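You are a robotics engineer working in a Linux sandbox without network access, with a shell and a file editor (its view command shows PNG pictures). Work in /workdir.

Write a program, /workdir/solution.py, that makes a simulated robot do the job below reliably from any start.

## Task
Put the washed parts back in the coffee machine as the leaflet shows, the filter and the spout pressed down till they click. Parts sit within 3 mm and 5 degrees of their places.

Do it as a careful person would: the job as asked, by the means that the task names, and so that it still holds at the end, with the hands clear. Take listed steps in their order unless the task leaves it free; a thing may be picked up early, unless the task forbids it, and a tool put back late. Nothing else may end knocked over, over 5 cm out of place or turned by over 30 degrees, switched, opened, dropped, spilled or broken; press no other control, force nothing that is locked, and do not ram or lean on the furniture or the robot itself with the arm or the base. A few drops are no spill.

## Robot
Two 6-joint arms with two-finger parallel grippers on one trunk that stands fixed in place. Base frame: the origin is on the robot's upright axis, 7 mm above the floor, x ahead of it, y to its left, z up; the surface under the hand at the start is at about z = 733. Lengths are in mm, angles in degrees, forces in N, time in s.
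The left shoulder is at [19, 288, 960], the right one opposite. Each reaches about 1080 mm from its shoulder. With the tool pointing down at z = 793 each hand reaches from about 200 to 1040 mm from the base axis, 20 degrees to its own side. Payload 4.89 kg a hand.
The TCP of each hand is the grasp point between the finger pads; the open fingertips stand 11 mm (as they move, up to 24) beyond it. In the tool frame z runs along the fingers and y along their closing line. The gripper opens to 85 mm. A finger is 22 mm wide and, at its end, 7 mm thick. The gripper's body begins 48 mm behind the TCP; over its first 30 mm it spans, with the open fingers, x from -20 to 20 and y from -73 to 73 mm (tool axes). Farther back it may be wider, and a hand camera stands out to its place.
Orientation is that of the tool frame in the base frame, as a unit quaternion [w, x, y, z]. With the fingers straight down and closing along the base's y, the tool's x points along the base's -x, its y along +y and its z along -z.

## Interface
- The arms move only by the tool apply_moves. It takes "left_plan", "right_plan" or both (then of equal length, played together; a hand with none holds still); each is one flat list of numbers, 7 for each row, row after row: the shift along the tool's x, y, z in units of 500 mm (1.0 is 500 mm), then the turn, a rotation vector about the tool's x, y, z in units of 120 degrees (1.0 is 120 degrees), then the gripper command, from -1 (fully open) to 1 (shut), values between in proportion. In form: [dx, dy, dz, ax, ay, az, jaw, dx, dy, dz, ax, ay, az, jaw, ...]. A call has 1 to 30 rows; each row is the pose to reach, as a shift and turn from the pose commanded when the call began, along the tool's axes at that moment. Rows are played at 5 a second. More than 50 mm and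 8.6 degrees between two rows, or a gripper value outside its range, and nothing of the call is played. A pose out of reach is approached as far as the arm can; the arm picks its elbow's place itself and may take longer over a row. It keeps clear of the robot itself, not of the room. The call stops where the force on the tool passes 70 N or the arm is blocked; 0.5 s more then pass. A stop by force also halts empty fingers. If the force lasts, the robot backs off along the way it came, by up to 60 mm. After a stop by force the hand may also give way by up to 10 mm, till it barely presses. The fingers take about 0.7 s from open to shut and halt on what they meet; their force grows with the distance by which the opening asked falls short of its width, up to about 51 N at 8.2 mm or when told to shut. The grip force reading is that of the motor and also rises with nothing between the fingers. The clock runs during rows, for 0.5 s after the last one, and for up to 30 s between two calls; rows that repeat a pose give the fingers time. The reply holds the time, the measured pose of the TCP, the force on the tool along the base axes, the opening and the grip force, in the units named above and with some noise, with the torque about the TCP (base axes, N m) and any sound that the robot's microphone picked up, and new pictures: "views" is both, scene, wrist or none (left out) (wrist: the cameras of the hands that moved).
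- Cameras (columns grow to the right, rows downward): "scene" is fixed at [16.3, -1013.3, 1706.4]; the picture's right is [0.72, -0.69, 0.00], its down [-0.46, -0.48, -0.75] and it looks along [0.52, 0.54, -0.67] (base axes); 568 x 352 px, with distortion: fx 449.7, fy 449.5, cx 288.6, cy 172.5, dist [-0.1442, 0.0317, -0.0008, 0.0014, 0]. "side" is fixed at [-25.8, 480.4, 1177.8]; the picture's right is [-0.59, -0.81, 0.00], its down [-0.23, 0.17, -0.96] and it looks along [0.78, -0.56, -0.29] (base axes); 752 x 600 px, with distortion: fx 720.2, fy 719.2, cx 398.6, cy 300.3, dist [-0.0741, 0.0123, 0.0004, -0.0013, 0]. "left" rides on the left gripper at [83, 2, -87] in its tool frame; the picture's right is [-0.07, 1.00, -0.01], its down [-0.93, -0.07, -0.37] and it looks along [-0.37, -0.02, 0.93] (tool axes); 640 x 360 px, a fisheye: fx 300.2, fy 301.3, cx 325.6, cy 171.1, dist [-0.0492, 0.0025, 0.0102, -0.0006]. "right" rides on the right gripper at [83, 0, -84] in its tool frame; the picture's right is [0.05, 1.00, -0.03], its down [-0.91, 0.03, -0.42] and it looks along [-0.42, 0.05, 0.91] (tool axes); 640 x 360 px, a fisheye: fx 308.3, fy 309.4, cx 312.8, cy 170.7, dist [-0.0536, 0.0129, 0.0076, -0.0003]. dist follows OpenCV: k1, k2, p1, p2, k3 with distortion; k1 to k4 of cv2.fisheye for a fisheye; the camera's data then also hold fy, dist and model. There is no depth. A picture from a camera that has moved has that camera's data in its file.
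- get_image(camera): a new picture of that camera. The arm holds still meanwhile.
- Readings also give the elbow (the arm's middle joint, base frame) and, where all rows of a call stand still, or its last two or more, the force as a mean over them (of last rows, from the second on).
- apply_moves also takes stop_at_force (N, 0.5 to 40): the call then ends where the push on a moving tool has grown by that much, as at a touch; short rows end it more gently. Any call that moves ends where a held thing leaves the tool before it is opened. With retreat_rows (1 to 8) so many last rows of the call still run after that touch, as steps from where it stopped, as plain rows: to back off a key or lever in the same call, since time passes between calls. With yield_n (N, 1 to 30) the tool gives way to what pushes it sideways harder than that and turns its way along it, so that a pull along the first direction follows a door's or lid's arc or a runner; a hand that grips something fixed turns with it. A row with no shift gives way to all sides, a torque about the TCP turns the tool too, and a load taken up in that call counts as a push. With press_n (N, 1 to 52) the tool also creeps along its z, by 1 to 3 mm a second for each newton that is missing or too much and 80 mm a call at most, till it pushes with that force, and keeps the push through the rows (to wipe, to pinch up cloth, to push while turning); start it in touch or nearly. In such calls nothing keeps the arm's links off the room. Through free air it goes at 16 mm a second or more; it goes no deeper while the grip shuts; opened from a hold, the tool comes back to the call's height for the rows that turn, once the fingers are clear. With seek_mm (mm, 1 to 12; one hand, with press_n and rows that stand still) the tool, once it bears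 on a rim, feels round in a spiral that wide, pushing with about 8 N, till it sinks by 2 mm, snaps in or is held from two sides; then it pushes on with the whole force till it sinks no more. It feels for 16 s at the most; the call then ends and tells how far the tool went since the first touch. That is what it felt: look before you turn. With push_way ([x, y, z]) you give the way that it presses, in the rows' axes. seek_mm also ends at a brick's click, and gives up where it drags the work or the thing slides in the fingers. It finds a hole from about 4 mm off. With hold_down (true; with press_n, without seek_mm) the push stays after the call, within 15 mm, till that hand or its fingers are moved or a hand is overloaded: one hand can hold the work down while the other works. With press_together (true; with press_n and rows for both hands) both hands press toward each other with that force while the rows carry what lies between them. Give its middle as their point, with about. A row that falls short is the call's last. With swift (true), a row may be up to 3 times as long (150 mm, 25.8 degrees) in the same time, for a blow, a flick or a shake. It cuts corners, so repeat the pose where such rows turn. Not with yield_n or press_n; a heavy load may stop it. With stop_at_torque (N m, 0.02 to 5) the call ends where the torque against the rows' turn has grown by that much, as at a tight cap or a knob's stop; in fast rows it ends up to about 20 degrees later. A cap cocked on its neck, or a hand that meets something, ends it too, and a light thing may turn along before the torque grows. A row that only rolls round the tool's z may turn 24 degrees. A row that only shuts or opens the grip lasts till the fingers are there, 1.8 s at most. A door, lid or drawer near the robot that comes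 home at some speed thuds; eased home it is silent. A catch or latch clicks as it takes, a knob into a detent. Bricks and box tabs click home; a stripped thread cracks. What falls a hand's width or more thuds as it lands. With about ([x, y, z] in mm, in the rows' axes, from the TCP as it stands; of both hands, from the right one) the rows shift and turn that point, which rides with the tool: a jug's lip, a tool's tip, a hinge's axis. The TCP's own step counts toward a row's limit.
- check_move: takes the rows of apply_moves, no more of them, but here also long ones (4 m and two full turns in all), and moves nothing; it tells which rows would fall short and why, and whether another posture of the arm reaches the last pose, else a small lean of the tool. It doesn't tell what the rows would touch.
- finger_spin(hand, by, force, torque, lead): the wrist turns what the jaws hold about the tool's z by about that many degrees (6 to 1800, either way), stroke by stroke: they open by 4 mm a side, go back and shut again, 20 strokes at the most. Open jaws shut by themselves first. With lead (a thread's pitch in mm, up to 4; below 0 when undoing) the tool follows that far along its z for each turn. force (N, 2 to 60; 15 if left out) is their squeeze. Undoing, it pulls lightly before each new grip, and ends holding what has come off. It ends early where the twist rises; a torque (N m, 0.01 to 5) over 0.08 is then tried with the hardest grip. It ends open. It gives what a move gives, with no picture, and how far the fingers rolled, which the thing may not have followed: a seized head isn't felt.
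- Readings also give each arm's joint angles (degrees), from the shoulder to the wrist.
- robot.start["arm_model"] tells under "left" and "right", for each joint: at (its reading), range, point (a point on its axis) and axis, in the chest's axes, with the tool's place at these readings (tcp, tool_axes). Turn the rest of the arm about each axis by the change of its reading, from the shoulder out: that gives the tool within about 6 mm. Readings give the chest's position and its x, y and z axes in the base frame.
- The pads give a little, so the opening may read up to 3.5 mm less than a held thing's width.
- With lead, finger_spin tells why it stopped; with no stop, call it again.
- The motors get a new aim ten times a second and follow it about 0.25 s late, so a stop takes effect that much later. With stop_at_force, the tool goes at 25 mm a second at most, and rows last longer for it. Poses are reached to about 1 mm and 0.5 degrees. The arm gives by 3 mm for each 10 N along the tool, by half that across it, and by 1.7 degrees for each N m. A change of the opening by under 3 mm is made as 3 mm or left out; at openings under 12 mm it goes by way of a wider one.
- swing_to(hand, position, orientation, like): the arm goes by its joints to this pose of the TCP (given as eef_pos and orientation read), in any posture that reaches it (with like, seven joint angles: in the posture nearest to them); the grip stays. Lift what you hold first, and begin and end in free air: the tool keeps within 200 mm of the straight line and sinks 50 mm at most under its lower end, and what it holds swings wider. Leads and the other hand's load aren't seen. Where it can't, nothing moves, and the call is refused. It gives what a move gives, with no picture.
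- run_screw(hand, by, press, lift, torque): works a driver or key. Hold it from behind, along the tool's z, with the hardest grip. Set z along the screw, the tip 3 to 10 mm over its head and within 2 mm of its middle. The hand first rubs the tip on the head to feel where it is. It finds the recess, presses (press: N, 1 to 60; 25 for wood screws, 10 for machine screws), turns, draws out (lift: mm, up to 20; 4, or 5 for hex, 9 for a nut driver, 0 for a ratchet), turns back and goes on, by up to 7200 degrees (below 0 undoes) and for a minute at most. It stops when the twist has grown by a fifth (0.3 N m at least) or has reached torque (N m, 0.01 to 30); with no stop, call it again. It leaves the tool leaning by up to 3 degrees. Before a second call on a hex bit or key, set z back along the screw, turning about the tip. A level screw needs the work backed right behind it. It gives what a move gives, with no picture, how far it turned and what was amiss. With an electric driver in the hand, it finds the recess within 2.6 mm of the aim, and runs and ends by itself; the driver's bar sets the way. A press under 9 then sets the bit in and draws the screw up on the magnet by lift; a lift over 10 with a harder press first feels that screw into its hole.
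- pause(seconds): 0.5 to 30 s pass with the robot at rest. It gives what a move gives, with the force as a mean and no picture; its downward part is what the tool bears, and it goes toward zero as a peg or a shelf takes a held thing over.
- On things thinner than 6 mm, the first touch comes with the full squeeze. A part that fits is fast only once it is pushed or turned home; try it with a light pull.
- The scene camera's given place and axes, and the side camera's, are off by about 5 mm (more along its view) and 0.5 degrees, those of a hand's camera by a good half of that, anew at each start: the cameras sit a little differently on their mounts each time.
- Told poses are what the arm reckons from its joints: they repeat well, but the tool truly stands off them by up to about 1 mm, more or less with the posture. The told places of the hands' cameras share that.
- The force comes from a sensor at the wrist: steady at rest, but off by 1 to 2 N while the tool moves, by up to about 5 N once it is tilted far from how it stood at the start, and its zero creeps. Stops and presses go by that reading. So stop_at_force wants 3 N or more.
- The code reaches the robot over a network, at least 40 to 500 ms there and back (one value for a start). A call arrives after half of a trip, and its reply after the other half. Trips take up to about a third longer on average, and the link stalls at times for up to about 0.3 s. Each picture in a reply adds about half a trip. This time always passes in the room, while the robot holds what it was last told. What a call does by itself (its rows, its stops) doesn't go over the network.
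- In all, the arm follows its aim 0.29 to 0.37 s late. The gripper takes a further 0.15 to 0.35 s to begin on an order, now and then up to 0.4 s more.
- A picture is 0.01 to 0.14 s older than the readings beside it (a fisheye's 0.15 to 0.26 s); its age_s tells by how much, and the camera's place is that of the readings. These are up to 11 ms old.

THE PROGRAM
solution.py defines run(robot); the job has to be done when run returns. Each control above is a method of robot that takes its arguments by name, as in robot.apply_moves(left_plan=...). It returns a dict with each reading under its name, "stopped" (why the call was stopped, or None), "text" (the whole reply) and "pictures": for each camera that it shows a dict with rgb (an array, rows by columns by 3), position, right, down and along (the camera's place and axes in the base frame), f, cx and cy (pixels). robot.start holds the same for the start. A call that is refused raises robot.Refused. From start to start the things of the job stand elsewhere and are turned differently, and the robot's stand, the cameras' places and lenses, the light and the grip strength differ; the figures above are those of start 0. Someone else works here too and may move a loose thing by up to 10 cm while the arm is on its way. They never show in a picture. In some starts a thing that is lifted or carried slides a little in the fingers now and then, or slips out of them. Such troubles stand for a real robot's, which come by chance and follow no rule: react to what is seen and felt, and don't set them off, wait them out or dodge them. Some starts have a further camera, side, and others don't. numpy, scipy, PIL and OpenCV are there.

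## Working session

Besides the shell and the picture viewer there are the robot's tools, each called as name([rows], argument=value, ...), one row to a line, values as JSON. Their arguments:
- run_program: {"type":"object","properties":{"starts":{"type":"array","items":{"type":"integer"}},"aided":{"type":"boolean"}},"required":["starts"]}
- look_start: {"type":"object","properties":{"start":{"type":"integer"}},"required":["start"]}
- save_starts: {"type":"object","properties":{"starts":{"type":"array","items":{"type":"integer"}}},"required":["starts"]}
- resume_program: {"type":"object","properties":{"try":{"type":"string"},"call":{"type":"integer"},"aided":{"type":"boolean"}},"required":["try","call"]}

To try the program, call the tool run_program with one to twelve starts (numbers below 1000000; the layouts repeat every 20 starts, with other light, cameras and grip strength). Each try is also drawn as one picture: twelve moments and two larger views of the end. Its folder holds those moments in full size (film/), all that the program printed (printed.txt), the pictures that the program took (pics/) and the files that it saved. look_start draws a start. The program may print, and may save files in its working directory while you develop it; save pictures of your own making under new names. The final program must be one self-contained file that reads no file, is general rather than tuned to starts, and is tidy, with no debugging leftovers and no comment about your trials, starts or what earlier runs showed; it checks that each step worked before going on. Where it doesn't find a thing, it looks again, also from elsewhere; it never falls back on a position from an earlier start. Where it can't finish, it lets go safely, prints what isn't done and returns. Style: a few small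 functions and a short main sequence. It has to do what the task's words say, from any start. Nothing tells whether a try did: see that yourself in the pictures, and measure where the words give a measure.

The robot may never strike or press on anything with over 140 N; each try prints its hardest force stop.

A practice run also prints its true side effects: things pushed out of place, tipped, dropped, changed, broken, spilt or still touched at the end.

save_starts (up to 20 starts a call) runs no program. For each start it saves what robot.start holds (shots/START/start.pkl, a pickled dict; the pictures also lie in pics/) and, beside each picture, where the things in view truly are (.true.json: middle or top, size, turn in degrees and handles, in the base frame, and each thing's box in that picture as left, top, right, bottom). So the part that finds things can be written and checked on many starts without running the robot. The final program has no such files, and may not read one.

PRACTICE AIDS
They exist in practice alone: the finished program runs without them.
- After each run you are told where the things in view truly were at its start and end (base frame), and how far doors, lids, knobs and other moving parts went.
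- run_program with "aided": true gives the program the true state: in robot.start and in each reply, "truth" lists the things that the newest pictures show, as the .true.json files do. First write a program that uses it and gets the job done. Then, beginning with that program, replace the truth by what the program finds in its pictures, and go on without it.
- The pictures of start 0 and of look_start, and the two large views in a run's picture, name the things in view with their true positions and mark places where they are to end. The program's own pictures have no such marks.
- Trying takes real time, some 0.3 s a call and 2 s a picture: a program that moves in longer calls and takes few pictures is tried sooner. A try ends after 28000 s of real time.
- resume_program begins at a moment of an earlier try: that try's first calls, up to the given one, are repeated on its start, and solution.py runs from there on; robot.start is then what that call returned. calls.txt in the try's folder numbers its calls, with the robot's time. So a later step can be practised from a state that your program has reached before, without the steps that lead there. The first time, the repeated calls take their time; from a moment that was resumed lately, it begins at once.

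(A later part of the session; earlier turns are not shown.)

```bash
cd /workdir; cat src/e_planning.py src/f_robot.py
```

```text
# ---------------------------------------------------------------- planning

BACK_OFF = shift(-55 * Z)
LIFT = shift(20 * Z)
ROOMY = 25


class Scene:
    """Where things are believed to be."""

    def __init__(self):
        self.poses, self.seated, self.tries, self.counter = {}, set(), Counter(), COUNTER + 50
        self.footholds, self.border = [], np.array([[0, 0, 1e3]])

    def things(self, *but):
        return [(SHAPES[name], pose) for name, pose in self.poses.items() if name not in but]

    def middle(self, name):
        return carry(self.poses[name], SHAPES[name].centre)[0]

    def goal(self, name):
        """The pose that a part is to have, turned like the machine."""
        part = PARTS[name]
        return nearest(self.poses[part.base] @ shift(part.seat) @ likes(name), self.poses['machine'])

    def follow_machine(self, views, play, held=()):
        """The machine stands loose: see where it is now, and move what sits in it along."""
        before = self.poses['machine']
        now = best_fit(SHAPES['machine'], before, views, [*self.things('machine'), *held], (play, play, .3, .01, .01, play / 3))
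        for name in 'machine', *self.seated:
            self.poses[name] = shift((before - now)[2, 3] * Z) @ now @ inv(before) @ self.poses[name]

    def widen_border(self):
        self.footholds += [self.middle(name)[:2] for name in self.poses]
        self.border = ConvexHull([*self.footholds, *carry(self.poses['machine'], SHAPES['machine'].middle)[:, :2]]).equations

    def outside(self, points):
        """How far points lie beyond the stretch of counter that the job's things stand on."""
        return (points[..., :2] @ self.border[:, :2].T + self.border[:, 2]).max(-1)

    def gaps(self, middles, radii, things, limit=ROOMY):
        gaps = np.zeros(middles.shape[:-1]) + radii + limit
        for shape, pose in things:
            near = norm(middles - carry(pose, shape.centre), axis=-1) < shape.radius + gaps
            gaps[near] = np.minimum(gaps[near], shape.distance(carry(inv(pose), middles[near])))
        return gaps - radii

    def clearance(self, middles, radii, *but):
        """How far sets of balls stay from the counter, from the known things and from the clutter around them."""
        ground = self.counter + np.clip(self.outside(middles) - 110, 0, 115)
        return np.minimum(self.gaps(middles, radii, self.things(*but)), middles[..., 2] - ground - radii).min(-1)

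    def overlaps(self, name, pose):
        """Whether a part at this pose would share much of its room with another thing."""
        return np.mean(self.gaps(carry(pose, SHAPES[name].points), 0, self.things(name)) < 2) > .05

    def free_spots(self, name):
        """Places on the counter for a part; the roomier and the more on its way, the less each costs."""
        grid = np.stack(np.meshgrid(range(400, 1100, 15), range(-800, 600, 15), self.counter), -1).reshape(-1, 3)
        room = self.gaps(grid[:, None] + [8 * Z, 50 * Z], 0, self.things(name), 120).min(1)
        room = np.minimum(room, 30 - self.outside(grid)) - SHAPES[name].radius
        ends = np.array([self.middle(name), self.goal(name)[:3, 3]]) + 50 * Z
        while room.max() > 5:
            spot = grid[room.argmax()]
            direct = in_sight(spot + 70 * Z, ends, [(SHAPES['machine'], self.poses['machine'])])
            yield spot, 10 / (10 + room.max()) + (norm(ends - spot, axis=1) + 300 * ~direct) @ [1, 2] / 1500
            room[norm(grid - spot, axis=1) < 70] = 0


@lru_cache
def likes(name, count=24):
    """The turns that leave a part looking the same; so many of them for a round one."""
    return turn(Z, np.linspace(0, 360, PARTS[name].symmetry or count, endpoint=False))


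def nearest(poses, model):
    return poses[(poses * model)[:, :3, :3].sum((1, 2)).argmax()]


def apart(name, pose, other):
    """How far two poses of a part are apart, and by what angle."""
    centre = shift(SHAPES[name].centre)
    change = untwist(inv(other @ centre) @ nearest(pose @ likes(name, 720), other) @ centre)
    return norm(change[:3]), norm(change[3:])


@lru_cache
def rests(name, firmness=0):
    """The ways in which a part can lie on the counter, upright first, with its weight that far within its foot."""
    shape = SHAPES[name]
    cloud = np.stack(np.meshgrid(*np.linspace(shape.low, shape.high, 50).T), -1).reshape(-1, 3)
    balance = cloud[shape.tone_at(cloud) != AIR].mean(0)
    faces = ConvexHull(shape.points - balance).equations
    found = []
    for down in [-Z, *faces[np.argsort(-faces[:, 3]), :3]]:
        tip = aligned(down, -Z)
        height = ((shape.points - balance) @ down).max()
        foot = carry(inv(tip), firmness * turn(Z, np.arange(0, 360, 45))[:, :3, 0] - height * Z)
        stable = (foot @ faces[:, :3].T + faces[:, 3]).max() < .05
        if stable and all((rest @ likes(name) @ np.r_[down, 0])[:, 2].min() > -.95 for rest in found):
            found.append(shift(height * Z) @ tip @ shift(-balance))
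    return np.array(found)


@dataclass
class Grasp:
    pose: np.ndarray  # of the tool, in the part's frame
    hold: Hold
    cost: float

    @property
    def width(self):
        return self.hold.width


def pad_pose(hold, lean, flip, on_corner=False):
    """The tool's pose with the last 22 mm of the pads, or else their leading corner, right over a hold's point."""
    hand = turn(Z, hold.bearing) @ turn(X, hold.slant) @ turn(Y, lean) @ POINTING_DOWN @ turn(Z, flip)
    corner = hand[:3, :3] @ [11 * np.sign(round(hand[2, 0] * (hand[2, 2] - 1e-3), 6)), 0, 11]
    return shift(hold[:3] - corner * (1 if on_corner else Z)) @ hand @ shift((11 - fingertip(hold.width)) * Z)


@lru_cache
def grasps(name, tight):
    """The ways to hold a part; the more of the pads bears on it, and the nearer its middle, the cheaper."""
    shape, found = SHAPES[name], []
    leans = np.union1d(range(-170, 181, 10), np.arange(-60, 60, 2.5) * tight)
    for hold, lean, flip in product(starmap(Hold, PARTS[name].holds), leans, (0, 180)):
        pose, width, tip = pad_pose(hold, lean, flip), hold.width, fingertip(hold.width)
        pad = np.array(list(product(range(-10, 11, 2), [width / 2 - 1, 1 - width / 2], tip - np.arange(1, 36, 2))))
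        touch, balls = pad[shape.tone_at(carry(pose, pad)) != AIR], hand_balls(width + 2)
        if len(touch) > 22 and (shape.distance(carry(pose, balls[:, :3])) - balls[:, 3]).min() > 0:
            found.append(Grasp(pose, hold, (2 + norm(hold[:2]) / 10) / norm(touch.std(0)[::2]) + 30 / len(touch)))
    return found


def reach_cost(hand, tools, entries):
    """How awkward it is to work at these tool poses, and the joint angles there, backed off and at the entries."""
    joints = joint_angles(hand, np.array([tools, tools @ BACK_OFF, entries]))
    margin = joint_margin(joints).min(0)
    feasible = (margin > 2) & (np.ptp(joints, axis=0).max(-1) < 60)
    return np.where(feasible, 5 * (1 + tools[..., 2, 2]) + 8 / (5 + abs(margin)), np.inf), joints


class Station:
    """A place where a part is taken or put: its poses there, where it comes in from for each, and how much the fingers
    open. A pose with an extra cost is one from which the part falls into place. costs holds, by hand, grasp and pose,
    what handling it there takes."""

    def __init__(self, choices, poses, entries, slack=16, cost=0, extra=0):
        self.poses, self.slack, self.cost, self.extra, self.checked = poses, slack, cost, extra, False
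        self.choices, self.entries = choices, entries
        self.rate(None, 0, ())

    def rate(self, clearance, least, openings):
        held = np.array([grasp.pose for grasp in self.choices])
        widths, own = np.transpose([(grasp.width, grasp.cost) for grasp in self.choices])
        which, where = np.nonzero(held[:, :3, 2] @ self.poses[:, 2, :3].T < .01)
        self.costs = np.full((2, len(held), len(self.poses)), np.inf, np.float32)
        for hand, row in zip(SIDE, self.costs):
            cost, joints = reach_cost(hand, self.poses[where] @ held[which], self.entries[where] @ held[which])
            clear = np.where(np.isfinite(cost), ROOMY if openings else 2., -1.)
            for (angles, opening), width in product(zip(joints[[0, 0, 1, 2]], openings), np.unique(widths)):
                some = (clear > least) & (widths[which] == width)
                balls = arm_balls(hand, angles[some], hand_balls(min(85, width + opening)))
                clear[some] = np.minimum(clear[some], clearance(*balls))
            row[which, where] = cost + own[which] + np.where(clear > least, 4 / (2 + abs(clear)), np.inf)
        self.costs += self.cost + self.extra
        self.putting, self.taking = self.costs.min(-1).ravel(), np.where(self.extra, np.inf, self.costs).min(-1).ravel()

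    def check(self, scene, name, least):
        self.checked = True
        self.rate(lambda *balls: scene.clearance(*balls, name), least, (self.slack, 6, self.slack, 6))


def cheapest_way(graph, first, last):
    """The nodes that lead from first to last; only the first where none do."""
    onward, way = dijkstra(graph.T, indices=last, return_predecessors=True)[1], [first]
    while onward[way[-1]] >= 0:
        way.append(onward[way[-1]])
    return way


def cheapest_chain(stations, *check):
    """Stations and grasps by turns that lead from the first station to the second; they are checked as needed."""
    while True:
        takes, puts = (sparse.csr_matrix(np.nan_to_num(costs, posinf=0)) for costs in zip(*((s.taking, s.putting) for s in stations)))
        way = cheapest_way(sparse.bmat([[None, takes], [puts.T, None]]), 0, 1)
        unchecked = [stations[k] for k in way[::2] if not stations[k].checked]
        if not unchecked:
            return [stations[k] for k in way[::2]], [node - len(stations) for node in way[1::2]]
        for station in unchecked:
            station.check(*check)


def ways_down(name, firmness):
    """Ways to leave a part on the counter. Each is a rest, followed by any poses from which it tips over into it."""
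    upright, points = rests(name)[0], SHAPES[name].points
    yield from rests(name, firmness)[:, None]
    if np.ptp(points[:, 2]) < 32:
        tipped = np.vstack([turn(axis, [40, 50, 60]) for axis in (X, Y)[:1 + PARTS[name].symmetry]])
        yield np.array([upright, *shift(-carry(tipped, points).min(1) * Z) @ tipped])


class Step(NamedTuple):
    hand: str
    grasp: Grasp
    slack: int  # how much wider than the part the fingers open
    taken: np.ndarray  # the part's pose as it is taken
    put: np.ndarray  # and as it is put down
    final: bool  # whether that is its seat


def plan(scene, name):
    """The next step of a part toward its seat, if need be by way of the counter."""
    part, goal, spots = PARTS[name], scene.goal(name), list(scene.free_spots(name))
    for tight in (False, True):
        choices = [replace(grasp, cost=grasp.cost + scene.tries[name, grasp.hold] ** 2 / 3) for grasp in grasps(name, tight)]
        here, seats, extra = scene.poses[name] @ likes(name), goal @ likes(name, 72 if tight else 24), 0
        entries = shift(goal[:3, :3] @ part.entry) @ seats
        if tight and not part.button:
            extra = np.repeat([0, .5], len(seats))
            seats, entries = np.vstack([seats, shift(part.mouth[2] * .55 * Z) @ seats]), np.vstack([entries] * 2)
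        stations = [Station(choices, here, LIFT @ here, 10 if tight else 16), Station(choices, seats, entries, 7, 0, extra)]
        check = scene, name, .5 if tight else 2.5
        for station in stations:
            station.check(*check)
        for way in ways_down(name, 0 if tight else 5) if all(np.isfinite(s.costs).any() for s in stations) else ():
            extra = np.repeat(6 * norm(way[:, 2, :3] - way[0, 2, :3], axis=1), len(likes(name)))
            for (spot, cost), yaw in product(spots, range(0, 360 // (part.symmetry or 12) if abs(way[-1, 2, 2]) > .99 else 360, 30)):
                poses = shift(spot) @ turn(Z, yaw) @ np.vstack(way[:, None] @ likes(name))
                stations.append(Station(choices, poses, LIFT @ poses, 16, cost, extra))
            chain, links = cheapest_chain(stations, *check)
            if links:
                side, index = divmod(links[0], len(choices))
                taken, put = (station.poses[station.costs[side, index].argmin()] for station in chain[:2])
                scene.tries[name, choices[index].hold] += 1
                return Step(list(SIDE)[side], choices[index], chain[0].slack, taken, put, chain[1] is stations[1])
    raise Trouble(f'no way to take the {name} to its seat')


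def ladder(hand, pose):
    """Joint angles for a pose and for rungs above it, the tool leaning outward where the arm is too short."""
    hinge = unit(np.cross(pose[:3, 3] - SHOULDER * [1, SIDE[hand], 1], Z))
    rungs = shift(pose[:3, 3] + np.arange(0, 400, 30)[:, None, None] * Z)
    joints = joint_angles(hand, rungs @ turn(hinge, np.arange(0, 60, 2)) @ shift(-pose[:3, 3]) @ pose)
    return [row[margin > 0][0] for row, margin in zip(joints, joint_margin(joints)) if margin.max() > 0]


def route(scene, hand, start, end, balls):
    """The legs, each a chain of tool poses, of a way up, across and down that keeps clear of things."""
    ups, downs = ladder(hand, start), ladder(hand, end)
    for i, j in sorted(product(range(len(ups)), range(len(downs))), key=lambda pair: sum(pair) + max(pair)):
        corners = ups[0], ups[i], downs[j], downs[0]
        path = np.vstack([np.linspace(a, b, 2 + int(norm((b - a) * [1, 1, .6, .4, .3, .15])))
                          for a, b in zip(corners, corners[1:])])
        middles, radii = arm_balls(hand, path, balls)
        clear = scene.clearance(middles, radii)
        needed = [min(clear[k] / 2, clear[k] - 1) + norm((middles - middles[k])[:, 0, :2], axis=1) / 5 for k in (0, -1)]
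        if (clear >= np.minimum(np.minimum(*needed), ROOMY - 1)).all():
            return [arm_frames(hand, np.linspace(a, b, 12))[-1] for a, b in zip(corners, corners[1:])]
    raise Trouble('no clear way')


class Lattice:
    """Places and turns for a load between two tool poses. A cell counts steps along the line between them, aside
    from it, and through the turn."""
    STEP = 20

    def __init__(self, scene, hand, start, end, balls, middle, long_way):
        self.scene, self.hand, self.start, self.balls = scene, hand, start, balls
        self.ends = carry(np.array([start, end]), middle[None])[:, 0]
        spin, line = untwist(end @ inv(start))[3:], (self.ends[1] - self.ends[0]) * [1, 1, 0] + 1e-3 * X
        spin = spin - 360 * long_way * unit(spin)
        self.last = np.array([norm(line) // self.STEP + 1, 0, norm(spin) // 15 + 1], int)
        self.axes = np.array([line / self.last[0], self.STEP * np.cross(Z, unit(line)), 0 * Z])
        self.spin = spin / self.last[2]
        self.room = scene.clearance(*arm_balls(hand, joint_angles(hand, np.array([start, end])), balls))

    def tools(self, cells, heights):
        places = self.ends[0] + cells @ self.axes + np.multiply.outer(heights, Z)
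        return shift(places) @ turn(self.spin, cells[:, 2]) @ shift(-self.ends[0]) @ self.start

    def lowest(self, cells, heights, margin):
        """The least heights, from these up, at which the arm and the load are clear in each cell."""
        away = norm((self.ends[0] + cells @ self.axes - self.ends[:, None])[..., :2], axis=-1)
        needed, blocked = np.minimum(margin, (self.room[:, None] - 2 + away / 6).min(0)), np.arange(len(cells))
        while len(blocked):
            some, blocked = blocked[:1000], blocked[1000:]
            joints = joint_angles(self.hand, self.tools(cells[some], heights[some]))
            within = (joint_margin(joints) > 1) & (heights[some] < 250)
            heights[some[~within]], some = np.inf, some[within]
            lack = needed[some] - self.scene.clearance(*arm_balls(self.hand, joints[within], self.balls))
            heights[some] += (lack > 0) * 10 * np.ceil(lack / 10)
            blocked = np.r_[blocked, some[lack > 0]]
        return heights

    def legs(self):
        """The way on which a load that slipped would fall least, and farthest from the counter's edge; or None."""
        cells = np.array(list(product(range(-7, self.last[0] + 8), range(-17, 18), range(self.last[2] + 1))))
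        cells = cells[self.scene.outside(self.ends[0] + cells @ self.axes) < 50]
        first, last = (np.flatnonzero((cells == cell).all(1))[0] for cell in (0, self.last))
        bottoms = np.array([min(carry(tool, self.balls[:, :3])[:, 2] - self.balls[:, 3]) for tool in self.tools(cells, 0)])
        floors = (self.scene.counter + 11 - bottoms).round()
        heights = self.lowest(cells, floors.copy(), 10)
        heights[[first, last]] = self.ends[:, 2] - self.ends[0, 2]
        brink = np.maximum(self.scene.outside(self.ends[0] + cells @ self.axes) + 70, 0) / 45
        harm = (1 + abs(heights - floors) / 20) * (1 + brink ** 3)
        pairs = KDTree(cells).query_pairs(1.8, output_type='ndarray')
        a, b = pairs[np.isfinite(heights[pairs]).all(1)].T
        lengths = self.STEP * norm(cells[a] - cells[b], axis=1) + abs(heights[a] - heights[b])
        for _ in range(60):
            graph = sparse.csr_matrix(((harm[a] + harm[b]) * lengths, (a, b)), (len(cells),) * 2)
            way = np.array(cheapest_way(graph + graph.T, first, last))
            steps = np.linspace(cells[way[:-1]], cells[way[1:]], 4, axis=1)
            planned = np.maximum(heights[way[:-1]], heights[way[1:]])
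            levels = self.lowest(steps.reshape(-1, 3), planned.repeat(4), 4).reshape(-1, 4).max(1)
            snags = np.flatnonzero(levels > planned + 25)
            if not len(snags):
                runs = [self.tools(np.vstack(steps[list(run)]), level) for level, run in groupby(range(len(steps)), levels.item)]
                return [leg for run in runs for leg in (run[:1], run)]
            harm[way[[*snags, *snags + 1]]] *= 10


def low_route(scene, hand, start, end, balls, middle):
    """The legs of a way for a load: low over the counter if there is one."""
    ends = joint_angles(hand, np.array([start, end]))
    if joint_margin(ends).min() > 0:
        halfway = arm_frames(hand, ends.mean(0))[-1]
        long_way = untwist(halfway @ inv(start))[3:] @ untwist(end @ inv(start))[3:] < -1000
        legs = Lattice(scene, hand, start, end, balls, middle, long_way).legs()
        if legs:
            return [*legs, [end]]
    return route(scene, hand, start, end, balls)


# ---------------------------------------------------------------- moving

ROW_UNITS = np.repeat([500, 120], 3)
PARKED = {hand: shift([330, 600 * side, 1130]) @ turn(Z, -25 * side) @ turn(Y, -25) @ POINTING_DOWN
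          for hand, side in SIDE.items()}


def camera_pose(picture):
    pose = shift(picture['position'])
    pose[:3, :3] = Rotation.from_matrix(np.transpose([picture[k] for k in ('right', 'down', 'along')])).as_matrix()
    return pose


def rows_between(start, end, step, angle):
    change = untwist(inv(start) @ end)
    return max(norm(change[:3]) / step, norm(change[3:]) / angle)


def rows_along(poses, step, angle, ease=1):
    """Poses along a chain, at most step and angle apart, that gather and lose speed over so many rows."""
    marks = np.cumsum([0, *(rows_between(a, b, step, angle) + 1e-6 for a, b in zip(poses, poses[1:]))])
    speeds = np.convolve(np.ones(int(marks[-1]) + 1), np.ones(min(int(marks[-1]) + 1, ease)))
    places = np.interp(speeds.cumsum() / speeds.sum(), marks / marks[-1], range(len(poses))) - 1e-9
    return [poses[k] @ twist((place - k) * untwist(inv(poses[k]) @ poses[k + 1])) for place, k in zip(places, places.astype(int))]


class Arm:
    """One arm. While it holds a part, load is its name and held its pose in the tool's frame."""

    def __init__(self, robot, hand):
        self.robot, self.hand, self.reply = robot, hand, robot.start
        self.opening, self.load, self.held = self.width, None, None
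        self.camera_error, self.clicks = np.eye(4), 0
        self.mount = inv(self.pose) @ camera_pose(robot.start['pictures'].get(hand) or self.picture())

    def reading(self, name):
        return self.reply[f'{self.hand}_{name}']

    @property
    def pose(self):
        axes = Rotation.from_quat(np.roll(self.reading('orientation'), -1))
        return twist(np.r_[self.reading('eef_pos'), axes.as_rotvec(degrees=True)])

    @property
    def width(self):
        return int(np.clip(round(self.reading('grip_width')), 0, 85))

    def play(self, poses, **options):
        """Move the tool through the poses, and tell whether something stopped it."""
        for first in range(0, len(poses), 26):
            batch = rows_along([self.pose, poses[first]], 48, 8) + poses[first + 1:first + 26]
            rows = [[*untwist(inv(self.pose) @ pose) / ROW_UNITS, 1 - self.opening / 42.5] for pose in batch + batch[-1:] * 2]
            try:
                self.reply = self.robot.apply_moves(**{f'{self.hand}_plan': np.ravel(rows).round(7).tolist()}, **options)
            except self.robot.Refused as refusal:
                raise Trouble(refusal)
            self.clicks += any(f'heard: {sound}' in self.reply['text'] for sound in ('snap', 'click'))
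            if self.load and 'left the tool' in str(self.reply['stopped']):
                name, self.load = self.load, None
                raise Lost(name, self.pose @ self.held)
            if self.reply['stopped']:
                return True
        return False

    def slide(self, target, step=5, force=8, **options):
        """Go straight to a pose, and tell whether the tool met something on the way."""
        return self.play(rows_along([self.pose, target], step, 3), stop_at_force=force, **options)

    def follow(self, legs):
        """Go along the legs of a way, slower with a load."""
        poses = [self.pose]
        for leg in legs:
            poses += rows_along([poses[-1], *leg], 20 if self.load else 46, 7.5, 3)
        if self.play(poses[1:]) or norm((self.pose - poses[-1])[:3, 3]) > 8:
            raise Trouble(f'the {self.hand} arm was held up')

    def press(self, way, force, **options):
        return self.play([self.pose] * 4, press_n=force, push_way=(way @ self.pose[:3, :3]).tolist(), **options)

    def grip(self, opening):
        self.opening = min(opening, 85)
        self.play([self.pose] * 2)

    def picture(self):
        self.play([self.pose], views='wrist')
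        return self.reply['pictures'][self.hand]


class Cell(Scene):
    """The scene with the robot in it."""

    def __init__(self, robot):
        super().__init__()
        self.robot, self.arms = robot, {hand: Arm(robot, hand) for hand in SIDE}

    @property
    def clicks(self):
        return sum(arm.clicks for arm in self.arms.values())

    def travel(self, arm, target):
        """Take a hand and its load to a pose through free air, with the other arm out of the way."""
        other = self.arms[OTHER[arm.hand]]
        if target is not PARKED[arm.hand] and norm(other.pose - PARKED[other.hand]) > 10:
            self.travel(other, PARKED[other.hand])
        if arm.load:
            shape, sunk = SHAPES[arm.load], inv(target) @ shift(-9 * Z) @ target @ arm.held
            points = np.vstack([carry(arm.held, shape.points[::4]), carry(sunk, shape.points[2::4])])
            balls = np.vstack([hand_balls(arm.width), np.pad(points, ((0, 0), (0, 1)))])
            arm.follow(low_route(self, arm.hand, arm.pose, target, balls, carry(arm.held, shape.centre)[0]))
        else:
            arm.follow(route(self, arm.hand, arm.pose, target, np.vstack([hand_balls(arm.width), hand_balls(arm.opening)])))

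    def arm_for(self, place):
        return self.arms['left' if place[1] > 0 else 'right']

    def park(self):
        for arm in self.arms.values():
            self.travel(arm, PARKED[arm.hand])

    def view(self, arm):
        picture = arm.picture()
        hands = [(finger_shape(each.width), each.pose) for each in self.arms.values()]
        return View(picture, arm.hand, camera_pose(picture) @ arm.camera_error, hands)

    def stance(self, arm, eye, target):
        """A free tool pose at which the hand's camera looks from eye to target, or None."""
        tools = shift(eye) @ aligned(Z, unit(target - eye)) @ turn(Z, np.arange(0, 360, 10)) @ inv(arm.mount)
        joints = joint_angles(arm.hand, tools)
        tools, joints = tools[joint_margin(joints) > 8], joints[joint_margin(joints) > 8]
        balls = np.vstack([hand_balls(85), hand_balls(arm.opening)])
        tools = tools[self.clearance(*arm_balls(arm.hand, joints, balls)) > ROOMY - 1]
        return min(tools, key=itemgetter((2, 2)), default=None)

    def view_from(self, arm, tool):
        self.travel(arm, tool)
        arm.opening = 85
        return self.view(arm)

    def look(self, arm, eye, target):
        """A view of target from as near to eye as the arm can bring its camera."""
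        inward = unit((SHOULDER * [1, SIDE[arm.hand], 1] - eye) * [1, 1, 0])
        for back, up in sorted(product(range(0, 400, 25), range(0, 200, 25)), key=norm):
            tool = self.stance(arm, eye + back * inward + up * Z, target)
            if tool is not None:
                return self.view_from(arm, tool)
        raise Trouble('no place to look from')

    def look_round(self, arm, points, distance, count, *but):
        """Views of some points, from directions that show many of them and differ widely."""
        middle, choices = points.mean(0), []
        for bearing, slant, further in product(range(0, 360, 30), (15, 35, 55), (1, 1.4, 2)):
            way = (turn(Z, bearing) @ turn(Y, slant))[:3, 2]
            tool = self.stance(arm, middle + further * distance * way, middle)
            if tool is not None:
                shown = in_sight(middle + further * distance * way, points, self.things(*but)).mean()
                choices.append((way, tool, (shown + .1) / further))
        ways, tools, merits = map(np.array, zip(*choices))
        novelty = 1
        for _ in range(count):
            novelty = np.minimum(novelty, norm(ways - unit((arm.pose @ arm.mount)[:3, 3] - middle), axis=1))
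            effort = np.array([rows_between(arm.pose, tool, 46, 7.8) for tool in tools])
            yield self.view_from(arm, tools[(merits * novelty / (40 + effort)).argmax()])
```

```bash
cd /workdir; cat src/d_vision.py src/g_finding.py
```

```text
# ---------------------------------------------------------------- seeing

ON_COUNTER = (30, 30, .01, .01, .01, 30)
UPRIGHT = (30, 30, 30, .01, .01, 30)
DIRECTIONS = unit(np.array([way for way in product(range(-2, 3), repeat=3) if way > (0, 0, 0) and np.gcd.reduce(way) == 1]))
VIEW_WORTH = 8  # the errors of a view's edges hang together, so all of them count like this many lone points


def sample(image, pixels, kind=cv2.INTER_LINEAR):
    if not pixels.size:
        return np.zeros(pixels.shape[:2] + image.shape[2:])
    return cv2.remap(image, pixels.astype(np.float32), None, kind)


def edge_energy(image):
    """Per pixel: the strength of the colour gradient, and its direction as a doubled angle."""
    gx, gy = (cv2.Sobel(image, -1, *order, scale=.125) for order in ((1, 0), (0, 1)))
    xx, xy, yy = (cv2.transform(v, np.ones((1, 3))) for v in (gx * gx, gx * gy, gy * gy))
    return cv2.merge([xx + yy, xx - yy, 2 * xy])


def in_sight(eye, points, things):
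    """Which points no thing hides from eye."""
    shown = np.ones(len(points), bool)
    for shape, pose in things:
        start, rays = carry(inv(pose), eye)[0], (points - eye) @ pose[:3, :3]
        near = shown & (norm(np.cross(shape.centre - start, unit(rays)), axis=1) < shape.radius)
        if near.any():
            shown[near] = shape.cast(start, rays[near])[0] > 1 - 1.5 / norm(rays[near], axis=1)
    return shown


class View:
    """A hand camera's picture, with the camera's pose and the shapes of the hands at that moment."""

    def __init__(self, picture, hand, pose, hands):
        self.picture, self.hand, self.pose, self.hands = picture, hand, pose, hands
        self.image = picture['rgb'].astype(np.float32)
        self.noise = 6 * np.percentile(edge_energy(self.image)[20:220, 100:-100, 0], 30) + 1

    @property
    def eye(self):
        return self.pose[:3, 3]

    def project(self, points):
        lens, local = self.picture, (points - self.eye) @ self.pose[:3, :3]
        off_axis = np.hypot(local[..., 0], local[..., 1]) + 1e-9
        angle = np.arctan2(off_axis, local[..., 2])
        scale = angle * np.polyval([*lens['dist'][::-1], 1], np.minimum(angle, 1.4) ** 2) / off_axis
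        return local[..., :2] * scale[..., None] * [lens['f'], lens['fy']] + [lens['cx'], lens['cy']]

    def framed(self, pixels):
        half = np.array(self.image.shape[1::-1]) / 2
        return (abs(pixels - half)[..., 1] < half[1] - 6) & (norm(pixels - half, axis=-1) < half[0] - 25)

    def unhidden(self, points, things):
        shown = self.framed(self.project(points))
        shown[shown] = in_sight(self.eye, points[shown], [*self.hands, *things])
        return shown

    def outline(self, shape, pose, things):
        """A thing's edge points that show here: in the room, in the picture, and a step across the edge in the
        picture: a pixel, or more from close by."""
        points, along = shape.edges(inv(pose)[:3] @ self.pose[:, 3])
        shown = self.unhidden(carry(pose, points), things)
        points, further = carry(pose, points[shown]), carry(pose, (points + .1 * along)[shown])
        pixels, steps = self.project(points), np.maximum(1, 160 / norm(points - self.eye, axis=1, keepdims=True))
        return points, pixels, unit(self.project(further) - pixels)[:, ::-1] * [1, -1] * steps

    def scan(self, shape, pose, things, reach):
        """For each edge point: where it is, how its moving shifts it across its edge, and how steeply the picture
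        changes at each half step across."""
        points, pixels, normals = self.outline(shape, pose, things)
        across = pixels[:, None] + np.arange(-reach - 1.5, reach + 1.6, .5)[:, None] * normals[:, None]
        profile = sum(sample(self.image, across + normals[:, None, ::-1] * [k, -k], cv2.INTER_CUBIC)
                      for k in (-2, -1, 0, 1, 2))
        moved = self.project(points[:, None] + .1 * np.eye(3)) - pixels[:, None]
        pull = 10 * (moved * normals[:, None]).sum(2) / (normals ** 2).sum(1, keepdims=True)
        return points, pull, norm(profile[:, 4:] - profile[:, :-4], axis=-1) / (10 * np.sqrt(self.noise + 20))

    def support(self, shape, pose, things, mask=None):
        """The share of a thing's edges that the picture bears out, in the direction where it is least, and how many
        of their points show."""
        _, pixels, normals = self.outline(shape, pose, things)
        if mask is not None:
            pixels, normals = np.array([pixels, normals])[:, sample(mask, pixels[None])[0] > .5]
        if not len(pixels):
            return 0, 0
        tangents = normals[:, ::-1] * [1, -1]
        line = pixels[:, None] + np.arange(-2, 3)[:, None] * tangents[:, None]
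        across, along = ((sample(self.image, line + way[:, None]) - sample(self.image, line - way[:, None])) / 2
                         for way in (normals, tangents))
        step, clutter = (across.mean(1) ** 2).sum(1), (along ** 2).sum(2).mean(1)
        weights = (normals @ turn(Z, np.arange(0, 180, 15))[:, :2, 0].T) ** 4 + .005
        return (step / (step + 2 * clutter + .1 * self.noise) @ weights / weights.sum(0)).min(), len(pixels)

    def unexplained(self, things):
        """Per pixel: 0 near an edge of one of the things, else 1."""
        mask = np.ones(self.image.shape[:2], np.float32)
        for thing in things:
            for pixel in self.outline(*thing, [other for other in things if other is not thing])[1]:
                cv2.circle(mask, pixel.round().astype(int).tolist(), 4, 0, -1)
        return mask

    def stray_edges(self, things):
        """Per pixel: an edge that none of the things accounts for, as a doubled angle, up to 1 long where it is sure."""
        energy = cv2.GaussianBlur(edge_energy(self.image), None, 1)
        return energy[..., 1:] * (self.unexplained(things) / (energy[..., 0] + .5 * self.noise + 2))[..., None]


def levers(frame, points, pull):
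    """How small shifts and turns of a frame move its points across their edges."""
    pull = pull @ frame[:3, :3]
    return np.hstack([pull, np.radians(np.cross(carry(inv(frame), points), pull))])


def robust_step(matrix, offsets, weights, reach, sofar, spread):
    """The least-squares step that ignores stray edges and keeps the whole change within about spread."""
    step, prior = np.zeros(len(sofar)), 1 / np.square(spread)
    for scale in reach * np.array([1, .6, .4, .3, .25, .25]):
        weighted = matrix.T * weights / (1 + ((matrix @ step - offsets) / scale) ** 2) ** 2
        step = np.linalg.solve(weighted @ matrix + np.diag(prior), weighted @ offsets - prior * sofar)
    return step


def scan_all(views, *what):
    return map(np.concatenate, zip(*(view.scan(*what) for view in views)))


def nearest_edges(slopes, reach, view_count=1):
    """For each scan across an edge: the way to the edge that is seen, and a weight."""
    before, here, after = slopes[:, :-2], slopes[:, 1:-1], slopes[:, 2:]
    steps = np.linspace(-reach, reach, here.shape[1])
    merit = (here >= np.maximum(before, after)) * np.sqrt(here) * np.exp(-.85 * (steps / reach) ** 2)
    best = np.arange(len(slopes)), merit.argmax(1)
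    fine = (after - before)[best] / (4 * abs(2 * here - before - after)[best] + 1e-6)
    weights = (merit[best] > 0) * here[best] ** 2 / (here[best] ** 2 + 1)
    return steps[best[1]] + np.clip(fine, -.5, .5), weights / (1 + weights.sum() / (VIEW_WORTH * view_count))


def fit(shape, pose, views, things=(), spread=ON_COUNTER, frame=None, reaches=(6, 4, 3, 2, 2), change=np.zeros(6)):
    """Move a pose till the shape's edges lie on those in the views; spread is its freedom in the frame's axes."""
    frame = shift(carry(pose, shape.centre)[0]) if frame is None else frame
    local = inv(frame) @ pose
    for reach in reaches:
        points, pull, slopes = scan_all(views, shape, frame @ twist(change) @ local, things, reach)
        matrix = levers(frame @ shift(change[:3]), points, pull)
        change = change + robust_step(matrix, *nearest_edges(slopes, reach, len(views)), reach, change, spread)
    return frame @ twist(change) @ local


def best_fit(shape, pose, views, things, spread, frame=None):
    """A fit that first tries changes all over the spread, ever closer around the best ones."""
    frame = shift(carry(pose, shape.centre)[0]) if frame is None else frame
    points, pull, slopes = (v[::len(v) // 500 + 1] for v in scan_all(views, shape, pose, things, 40))
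    peaks = (slopes ** 2 / (ndimage.maximum_filter1d(slopes, 9) + 1e-6)) ** 2 / (slopes ** 2 + .3) * (slopes + 1) ** .3
    matrix, rows = 2 * levers(frame, points, pull) * spread, np.arange(len(points))
    chance, guesses = np.random.default_rng(0), np.zeros((1, 6))
    for scatter in np.geomspace(1.3, .08, 8):
        guesses = np.vstack([guesses, chance.choice(guesses, 2000) + chance.normal(0, scatter, (2000, 6))])
        columns = np.clip(guesses @ matrix.T + peaks.shape[1] / 2, 0, peaks.shape[1] - 1).astype(int)
        merits = ndimage.gaussian_filter1d(peaks, 1 + 2 * scatter)[rows, columns].sum(1) / (len(rows) + 20)
        guesses = guesses[np.argsort(.003 * (guesses ** 2).sum(1) - merits)[:40]]
    return fit(shape, pose, views, things, spread, frame, (3, 2), guesses[0] * spread)


def likeness(shape, pose, views, things=()):
    """The share of a thing's edges that the views bear out."""
    shares, counts = np.transpose([view.support(shape, pose, things) for view in views])
    return shares @ counts / (counts.sum() + 10)


def calibrate(machine, views, freedom):
    """Fit the machine's pose together with how each camera truly sits on its hand, and correct the views."""
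    first, told, change = machine, [camera_pose(view.picture) for view in views], np.zeros(18)
    spread = np.r_[freedom, np.tile([2, 2, 4, .25, .25, .25], 2) * 4]
    for reach in (10, 8, 8, 6, 6, 4, 4, 3, 2, 2):
        rows = []
        for view in views:
            points, pull, slopes = view.scan(SHAPES['machine'], machine, (), reach)
            cameras = [-levers(view.pose, points, pull) * (hand == view.hand) for hand in SIDE]
            rows.append((np.hstack([levers(machine, points, pull), *cameras]), *nearest_edges(slopes, reach)))
        change += robust_step(*map(np.concatenate, zip(*rows)), reach, change, spread)
        machine, errors = first @ twist(change[:6]), dict(zip(SIDE, twist(change[6:].reshape(2, 6))))
        for view, pose in zip(views, told):
            view.pose = pose @ errors[view.hand]
    return machine, errors


class Sweep:
    """Level slices through the space over the counter; an edge shows in a slice where all views agree on it."""
    CELL = 2.5

    def __init__(self, views, frame, half_size):
        self.views, self.frame, self.slices = views, frame, {}
        x, y = np.meshgrid(*(np.arange(-half, half, self.CELL) for half in half_size))
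        self.ground = carry(frame, np.stack([x, y, 0 * x], -1)).astype(np.float32)
        self.sparse = cv2.resize(self.ground, None, fx=.25, fy=.25)

    def flattened(self, height):
        """Each view laid flat at that height, with how much it counts at each cell."""
        points, size = self.sparse + height * Z, self.ground.shape[1::-1]
        for view in self.views:
            shown = view.unhidden(points.reshape(-1, 3), ()).reshape(points.shape[:2])
            weight = ndimage.minimum_filter(shown, 3) * ((view.eye - points)[..., 2] / norm(view.eye - points, axis=-1)) ** 4
            yield view, sample(view.image, cv2.resize(view.project(points), size)), cv2.resize(weight.astype(np.float32), size)

    def edges(self, height):
        if height not in self.slices:
            total, count = 0, .5
            for view, image, weight in self.flattened(height):
                energy = cv2.GaussianBlur(edge_energy(image), None, .8)
                total, count = total + energy[..., 1:] * (weight / (energy[..., 0] + view.noise))[..., None], count + weight
            self.slices[height] = np.pad(np.moveaxis(total, -1, 0) / count, ((0, 0), (120, 120), (120, 120))).astype(np.float32)
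        return self.slices[height]

    def candidates(self, shape, rest, yaws, count):
        """The poses at which a shape, lying as in rest, best fits the slices."""
        points, along = shape.edges(inv(rest)[:3] @ [1, 2, 3000, 1])
        slopes = abs(along @ rest[2, :3])
        level = np.flatnonzero(slopes <= max(.3, np.percentile(slopes, 30)))
        level = level[np.linspace(0, len(level) - 1, 70).astype(int)]
        rows, columns = self.ground.shape[:2]
        scores = np.zeros((len(yaws), rows, columns), np.float32)
        for score, pose in zip(scores, turn(Z, yaws) @ rest):
            for (x, y, z), (dx, dy, _) in zip(carry(pose, points[level]), (along[level] @ pose[:3, :3].T).tolist()):
                row, column = round(y / self.CELL) + 120, round(x / self.CELL) + 120
                cosine, sine = self.edges(4 * round(z / 4))[:, row:row + rows, column:column + columns]
                score += cv2.addWeighted(cosine, dy * dy - dx * dx, sine, -2 * dx * dy, 0)
        peaks = np.argwhere((scores == ndimage.maximum_filter(scores, (5, 9, 9), mode='wrap')) & (scores > .4 * scores.max()))
        peaks = peaks[np.argsort(-scores[tuple(peaks.T)])[:count]]
        return [shift(self.ground[row, column] - self.frame[:3, 3]) @ self.frame @ turn(Z, yaws[k]) @ rest
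                for k, row, column in peaks]


def edge_volume(views, things, low, size, step):
    """For each of the DIRECTIONS in turn: how well the views agree on a stray edge in each cell of a block of space."""
    points = np.float32(low + step * np.moveaxis(np.indices(size), 0, -1))
    coarse, total, count = points[1::3, 1::3, 1::3], np.zeros((9, *size), np.float32), 1.5
    for view in views:
        shown = view.unhidden(coarse.reshape(-1, 3), things).reshape(coarse.shape[:3])
        shown, strays = np.kron(shown, np.ones((3, 3, 3), np.float32)), view.stray_edges(things)
        pixels = np.array([np.float32(view.project(layer)) for layer in points])
        flow = np.conj(np.gradient(pixels.view(np.complex64)[..., 0]))
        edges = np.array([sample(strays, layer) for layer in pixels]).view(np.complex64)[..., 0]
        edges *= -2 * shown / (abs(flow) ** 2 + 1e-9).sum(0)
        for row, (a, b) in zip(total, product(flow, flow)):
            row += (a * b * edges).real
        count += shown
    return (np.tensordot(np.float32(np.outer(way, way).ravel()), total, 1).clip(0) / count for way in DIRECTIONS)


def likely_poses(scene, name, views, place):
    """Try a part in all orientations and at all spots around a place; gives distinct poses, the best first."""
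    shape, step, window = SHAPES[name], 3, np.array([42, 42, 27])
    margin, yaws, found = int(shape.radius / 9 + 1) * 3, turn(Z, np.arange(0, 360, 8)), []
    first = np.maximum(place - step * window / 2, [-np.inf, -np.inf, scene.counter + 4])
    volume = np.array([np.uint8(200 * ndimage.gaussian_filter(edges ** 2, .7) ** .5)
                       for edges in edge_volume(views, scene.things(name), first - step * margin, window + 2 * margin, step)])
    windows = sliding_window_view(volume, window, (1, 2, 3))
    for tilt, spin in product(range(0, 181, 10), range(0, 360 // (PARTS[name].symmetry or 360), 15)):
        poses = yaws @ turn(Y, tilt) @ turn(Z, spin) @ shift(-shape.centre)
        edges = np.hstack([shape.edges(inv(pose)[:3] @ [120, 50, 170, 1]) for pose in poses[::9]])
        points, along = np.random.default_rng(0).choice(edges, 80, False, axis=1)
        for pose in poses:
            ways, cells = abs(DIRECTIONS @ pose[:3, :3] @ along.T).argmax(0), carry(pose, points) / step + margin
            scores = windows[(ways, *cells.round().astype(int).T)].sum(0, np.uint16)
            found.append((scores.max(), shift(first + step * np.array(np.unravel_index(scores.argmax(), window))) @ pose))
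    given = []
    for _, pose in sorted(found, key=itemgetter(0), reverse=True):
        if all(np.greater(apart(name, pose, other), (9, 22)).any() for other in given):
            given.append(pose)
            yield pose


# ---------------------------------------------------------------- finding things

# Eyes and targets of the left hand's round over the counter, with x toward the machine; the right one's mirrors it.
TOUR = np.array([[(560, 420, 410), (760, 380, 0)], [(540, 150, 410), (740, 110, 0)], [(640, 130, 310), (860, 20, 50)],
                 [(780, 130, 350), (780, 110, 0)], [(900, 220, 350), (860, 130, 0)], [(880, 450, 350), (850, 380, 0)],
                 [(700, 330, 380), (900, 280, 0)]])
SEEN = .3


def reddest_place(views):
    grid = np.stack(np.meshgrid(range(500, 1150, 5), range(-900, 700, 5), COUNTER + 110), -1)[:, :, 0]
    votes = sum(sample(np.float32(v.image[..., 0] > 1.7 * v.image[..., 1] + 3), v.project(grid)) for v in views)
    return grid.reshape(-1, 3)[ndimage.gaussian_filter(votes ** 2, 7).argmax()] - 110 * Z


def facing(place):
    """The frame at the height of a place whose x runs from the robot's axis toward it."""
    return shift(place[2] * Z) @ turn(Z, np.degrees(np.arctan2(place[1], place[0])))


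def tour(cell, frame):
    return [cell.look(arm, *carry(frame, stop * [1, SIDE[hand], 1])) for hand, arm in cell.arms.items() for stop in TOUR]


def best_match(name, views, sweep, rest, yaws, count, things=(), rise=.01):
    """The best likeness of a large thing in a sweep, and its pose."""
    shape = SHAPES[name]
    poses = [best_fit(shape, pose, views, things, (12, 12, rise, .01, .01, 3)) for pose in sweep.candidates(shape, rest, yaws, count)]
    return max(((likeness(shape, pose, views, things), pose) for pose in poses), key=itemgetter(0))


def find_machine(cell):
    """Look the counter over till the machine is found, and set the cameras and the heights right by it."""
    cell.park()
    views = [cell.view(arm) for arm in cell.arms.values()]
    for swing in (0, 15, -15):
        views += tour(cell, facing(reddest_place(views)) @ turn(Z, swing))
        sweep = Sweep(views, shift(reddest_place(views)), (260, 260))
        machine = best_match('machine', views, sweep, shift(-67 * Y), np.arange(0, 360, 4), 3, rise=8)[1]
        machine = calibrate(machine, views, UPRIGHT)[0]
        if likeness(SHAPES['machine'], machine, views) > .45:
            break
    else:
        raise Trouble('the machine was not found')
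    cell.poses['machine'], cell.counter = machine, machine[2, 3] + 10
    top = carry(machine, MACHINE_TOP)[0]
    machine = shift((touch(cell, 'machine', top) - top[2]) * Z) @ machine
    cell.poses['machine'], errors = calibrate(machine, views, ON_COUNTER)
    cell.counter = machine[2, 3]
    for hand, arm in cell.arms.items():
        arm.camera_error = errors[hand]
    return views


def locate_parts(scene, views, sweep):
    """Place the parts where the views bear out most of their edges, no two in one spot."""
    finds, things = [], scene.things()
    for name, part in PARTS.items():
        shape = SHAPES[name]
        for rest in rests(name)[:2 if name == 'filter' else 1]:
            yaws = np.arange(0, 360 / (part.symmetry or 60) if rest[2, 2] > .99 else 360, 6)
            for pose in sweep.candidates(shape, rest, yaws, 7):
                middle = carry(pose, shape.centre)
                near = sorted(views, key=lambda v: (not v.unhidden(middle, things)[0], norm(v.eye - middle)))[:8]
                pose = fit(shape, pose, near, things, reaches=(4, 3, 2))
                score = likeness(shape, pose, near, things)
                if score > SEEN:
                    finds.append(((score - .25) * len(shape.edges(inv(rest)[:3] @ [300, 400, 900, 1])[0]), name, pose))
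    for _, name, pose in sorted(finds, key=itemgetter(0), reverse=True):
        if name not in scene.poses and not scene.overlaps(name, pose):
            scene.poses[name] = pose


def survey(cell):
    """Find the machine, the leaflet and the parts."""
    views = cell.first_views = find_machine(cell)
    frame = facing(cell.poses['machine'][:3, 3])
    sweep = Sweep(views, frame @ shift((norm(cell.middle('machine')[:2]) + 280) * X), (160, 600))
    score, leaflet = best_match('leaflet', views, sweep, turn(X, -30), np.arange(-150, -30, 1.5), 8, cell.things())
    if score > .5:
        cell.poses['leaflet'] = leaflet
    locate_parts(cell, views, Sweep(views, frame @ shift(830 * X), (340, 660)))
    cell.widen_border()


def fresh_places(cell, name, views):
    """Places where a lost part may be, the likeliest first: those with stray edges that weren't there at the start,
    and the one under where it was last."""
    step, last, low = 4.5, cell.middle(name), cell.poses['machine'][:3, 3] - [430, 760, 0]
    now, before = (np.hstack([reduce(np.maximum, edge_volume(*sight, low + step * strip * Y, (192, 48, 45), step))
                              for strip in range(0, 336, 48)])
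                   for sight in ((views, cell.things(name)), (cell.first_views, cell.things(*PARTS))))
    fresh = now - np.maximum(ndimage.maximum_filter(before, 3) + .1, .3)
    fresh[fresh > 0] *= cell.gaps(low + step * np.argwhere(fresh > 0), 0, cell.things(name)) > 4
    fresh = ndimage.gaussian_filter(fresh.clip(0), SHAPES[name].radius / 9, mode='constant')
    peaks = (fresh == ndimage.maximum_filter(fresh, 19)) & (fresh > 0)
    places, fall = low + step * np.argwhere(peaks), np.linspace(last, last - 400 * Z, 80)
    places = places[np.argsort(-fresh[peaks] / (150 + norm(places - last, axis=1)) ** 2)]
    return [*places[:1], fall[(cell.clearance(fall[:, None], 12, name) < 0).argmax()] + 20 * Z, *places[1:4]]


def laid_flat(scene, name, pose):
    """The nearest pose in which a part rests on the counter alone."""
    centre = SHAPES[name].centre
    rest = max(np.vstack(rests(name)[:, None] @ likes(name, 360)), key=lambda rest: rest[2, :3] @ pose[2, :3])
    flat = aligned(pose[:3, :3] @ rest[2, :3], Z) @ pose
    flat[:3, 3] = *(flat[:, 3] + (pose - flat) @ [*centre, 1])[:2], scene.counter + rest[2, 3]
    return flat


def recognise(scene, name, views, place):
    """How much the views speak for a part lying near a place, and its pose."""
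    shape, things = SHAPES[name], scene.things(name)
    masks = [view.unexplained(things) for view in views]

    def credit(pose):
        shares, counts = np.transpose([view.support(shape, pose, things, mask) for view, mask in zip(views, masks)])
        points = carry(pose, shape.points)
        afloat = min(points[:, 2].min() - scene.counter, scene.gaps(points, 0, things).clip(0).min())
        return (shares - .27 - .05 * max(0, abs(afloat) - 1.5)) @ counts / np.sqrt(counts.sum() + 10)

    guesses = islice(likely_poses(scene, name, views, place), 20)
    best = max((best_fit(shape, pose, views, things, ASKEW) for pose in guesses), key=credit)
    flat = best_fit(shape, laid_flat(scene, name, best), views, things, AT_REST)
    return credit(best), flat if credit(flat) > .88 * credit(best) else best


def search(cell, name, last_pose):
    """Find a lost part, however it lies."""
    cell.poses[name] = last_pose
    views, finds = tour(cell, facing(cell.poses['machine'][:3, 3])), []
    cell.follow_machine(views, 4)
    for place in fresh_places(cell, name, views):
        cell.poses[name] = shift(place - SHAPES[name].centre)
        close = list(cell.look_round(cell.arm_for(place), place + 15 * DIRECTIONS, 150 + SHAPES[name].radius, 6, name))
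        finds.append(recognise(cell, name, close, place))
        credit, cell.poses[name] = max(finds, key=itemgetter(0))
        if credit > SHAPES[name].radius / 6:
            break
    if credit < 1:
        raise Lost(name, last_pose)
    if np.less(apart(name, cell.poses[name], cell.goal(name)), 5).all():
        cell.seated.add(name)
    cell.widen_border()


def tell_ends(cell):
    """The spout's ends differ only underneath: look at its feet to see which way round it lies."""
    feet, pose, others = Shape(*SPOUT_FEET), cell.poses['spout'], cell.things('spout')
    views = list(cell.look_round(cell.arm_for(pose[:3, 3]), carry(pose, feet.points), 170, 3))
    pose = confirm(cell, 'spout', pose, views)
    ways = [best_fit(SHAPES['spout'], pose @ turn(Z, yaw), views, others, AT_REST) for yaw in (0, 180)]
    print('  ends', np.array([100 * likeness(feet, way, views, [(SHAPES['spout'], way), *others]) for way in ways]))
    cell.poses['spout'] = max(ways, key=lambda way: likeness(feet, way, views, [(SHAPES['spout'], way), *others]))
```

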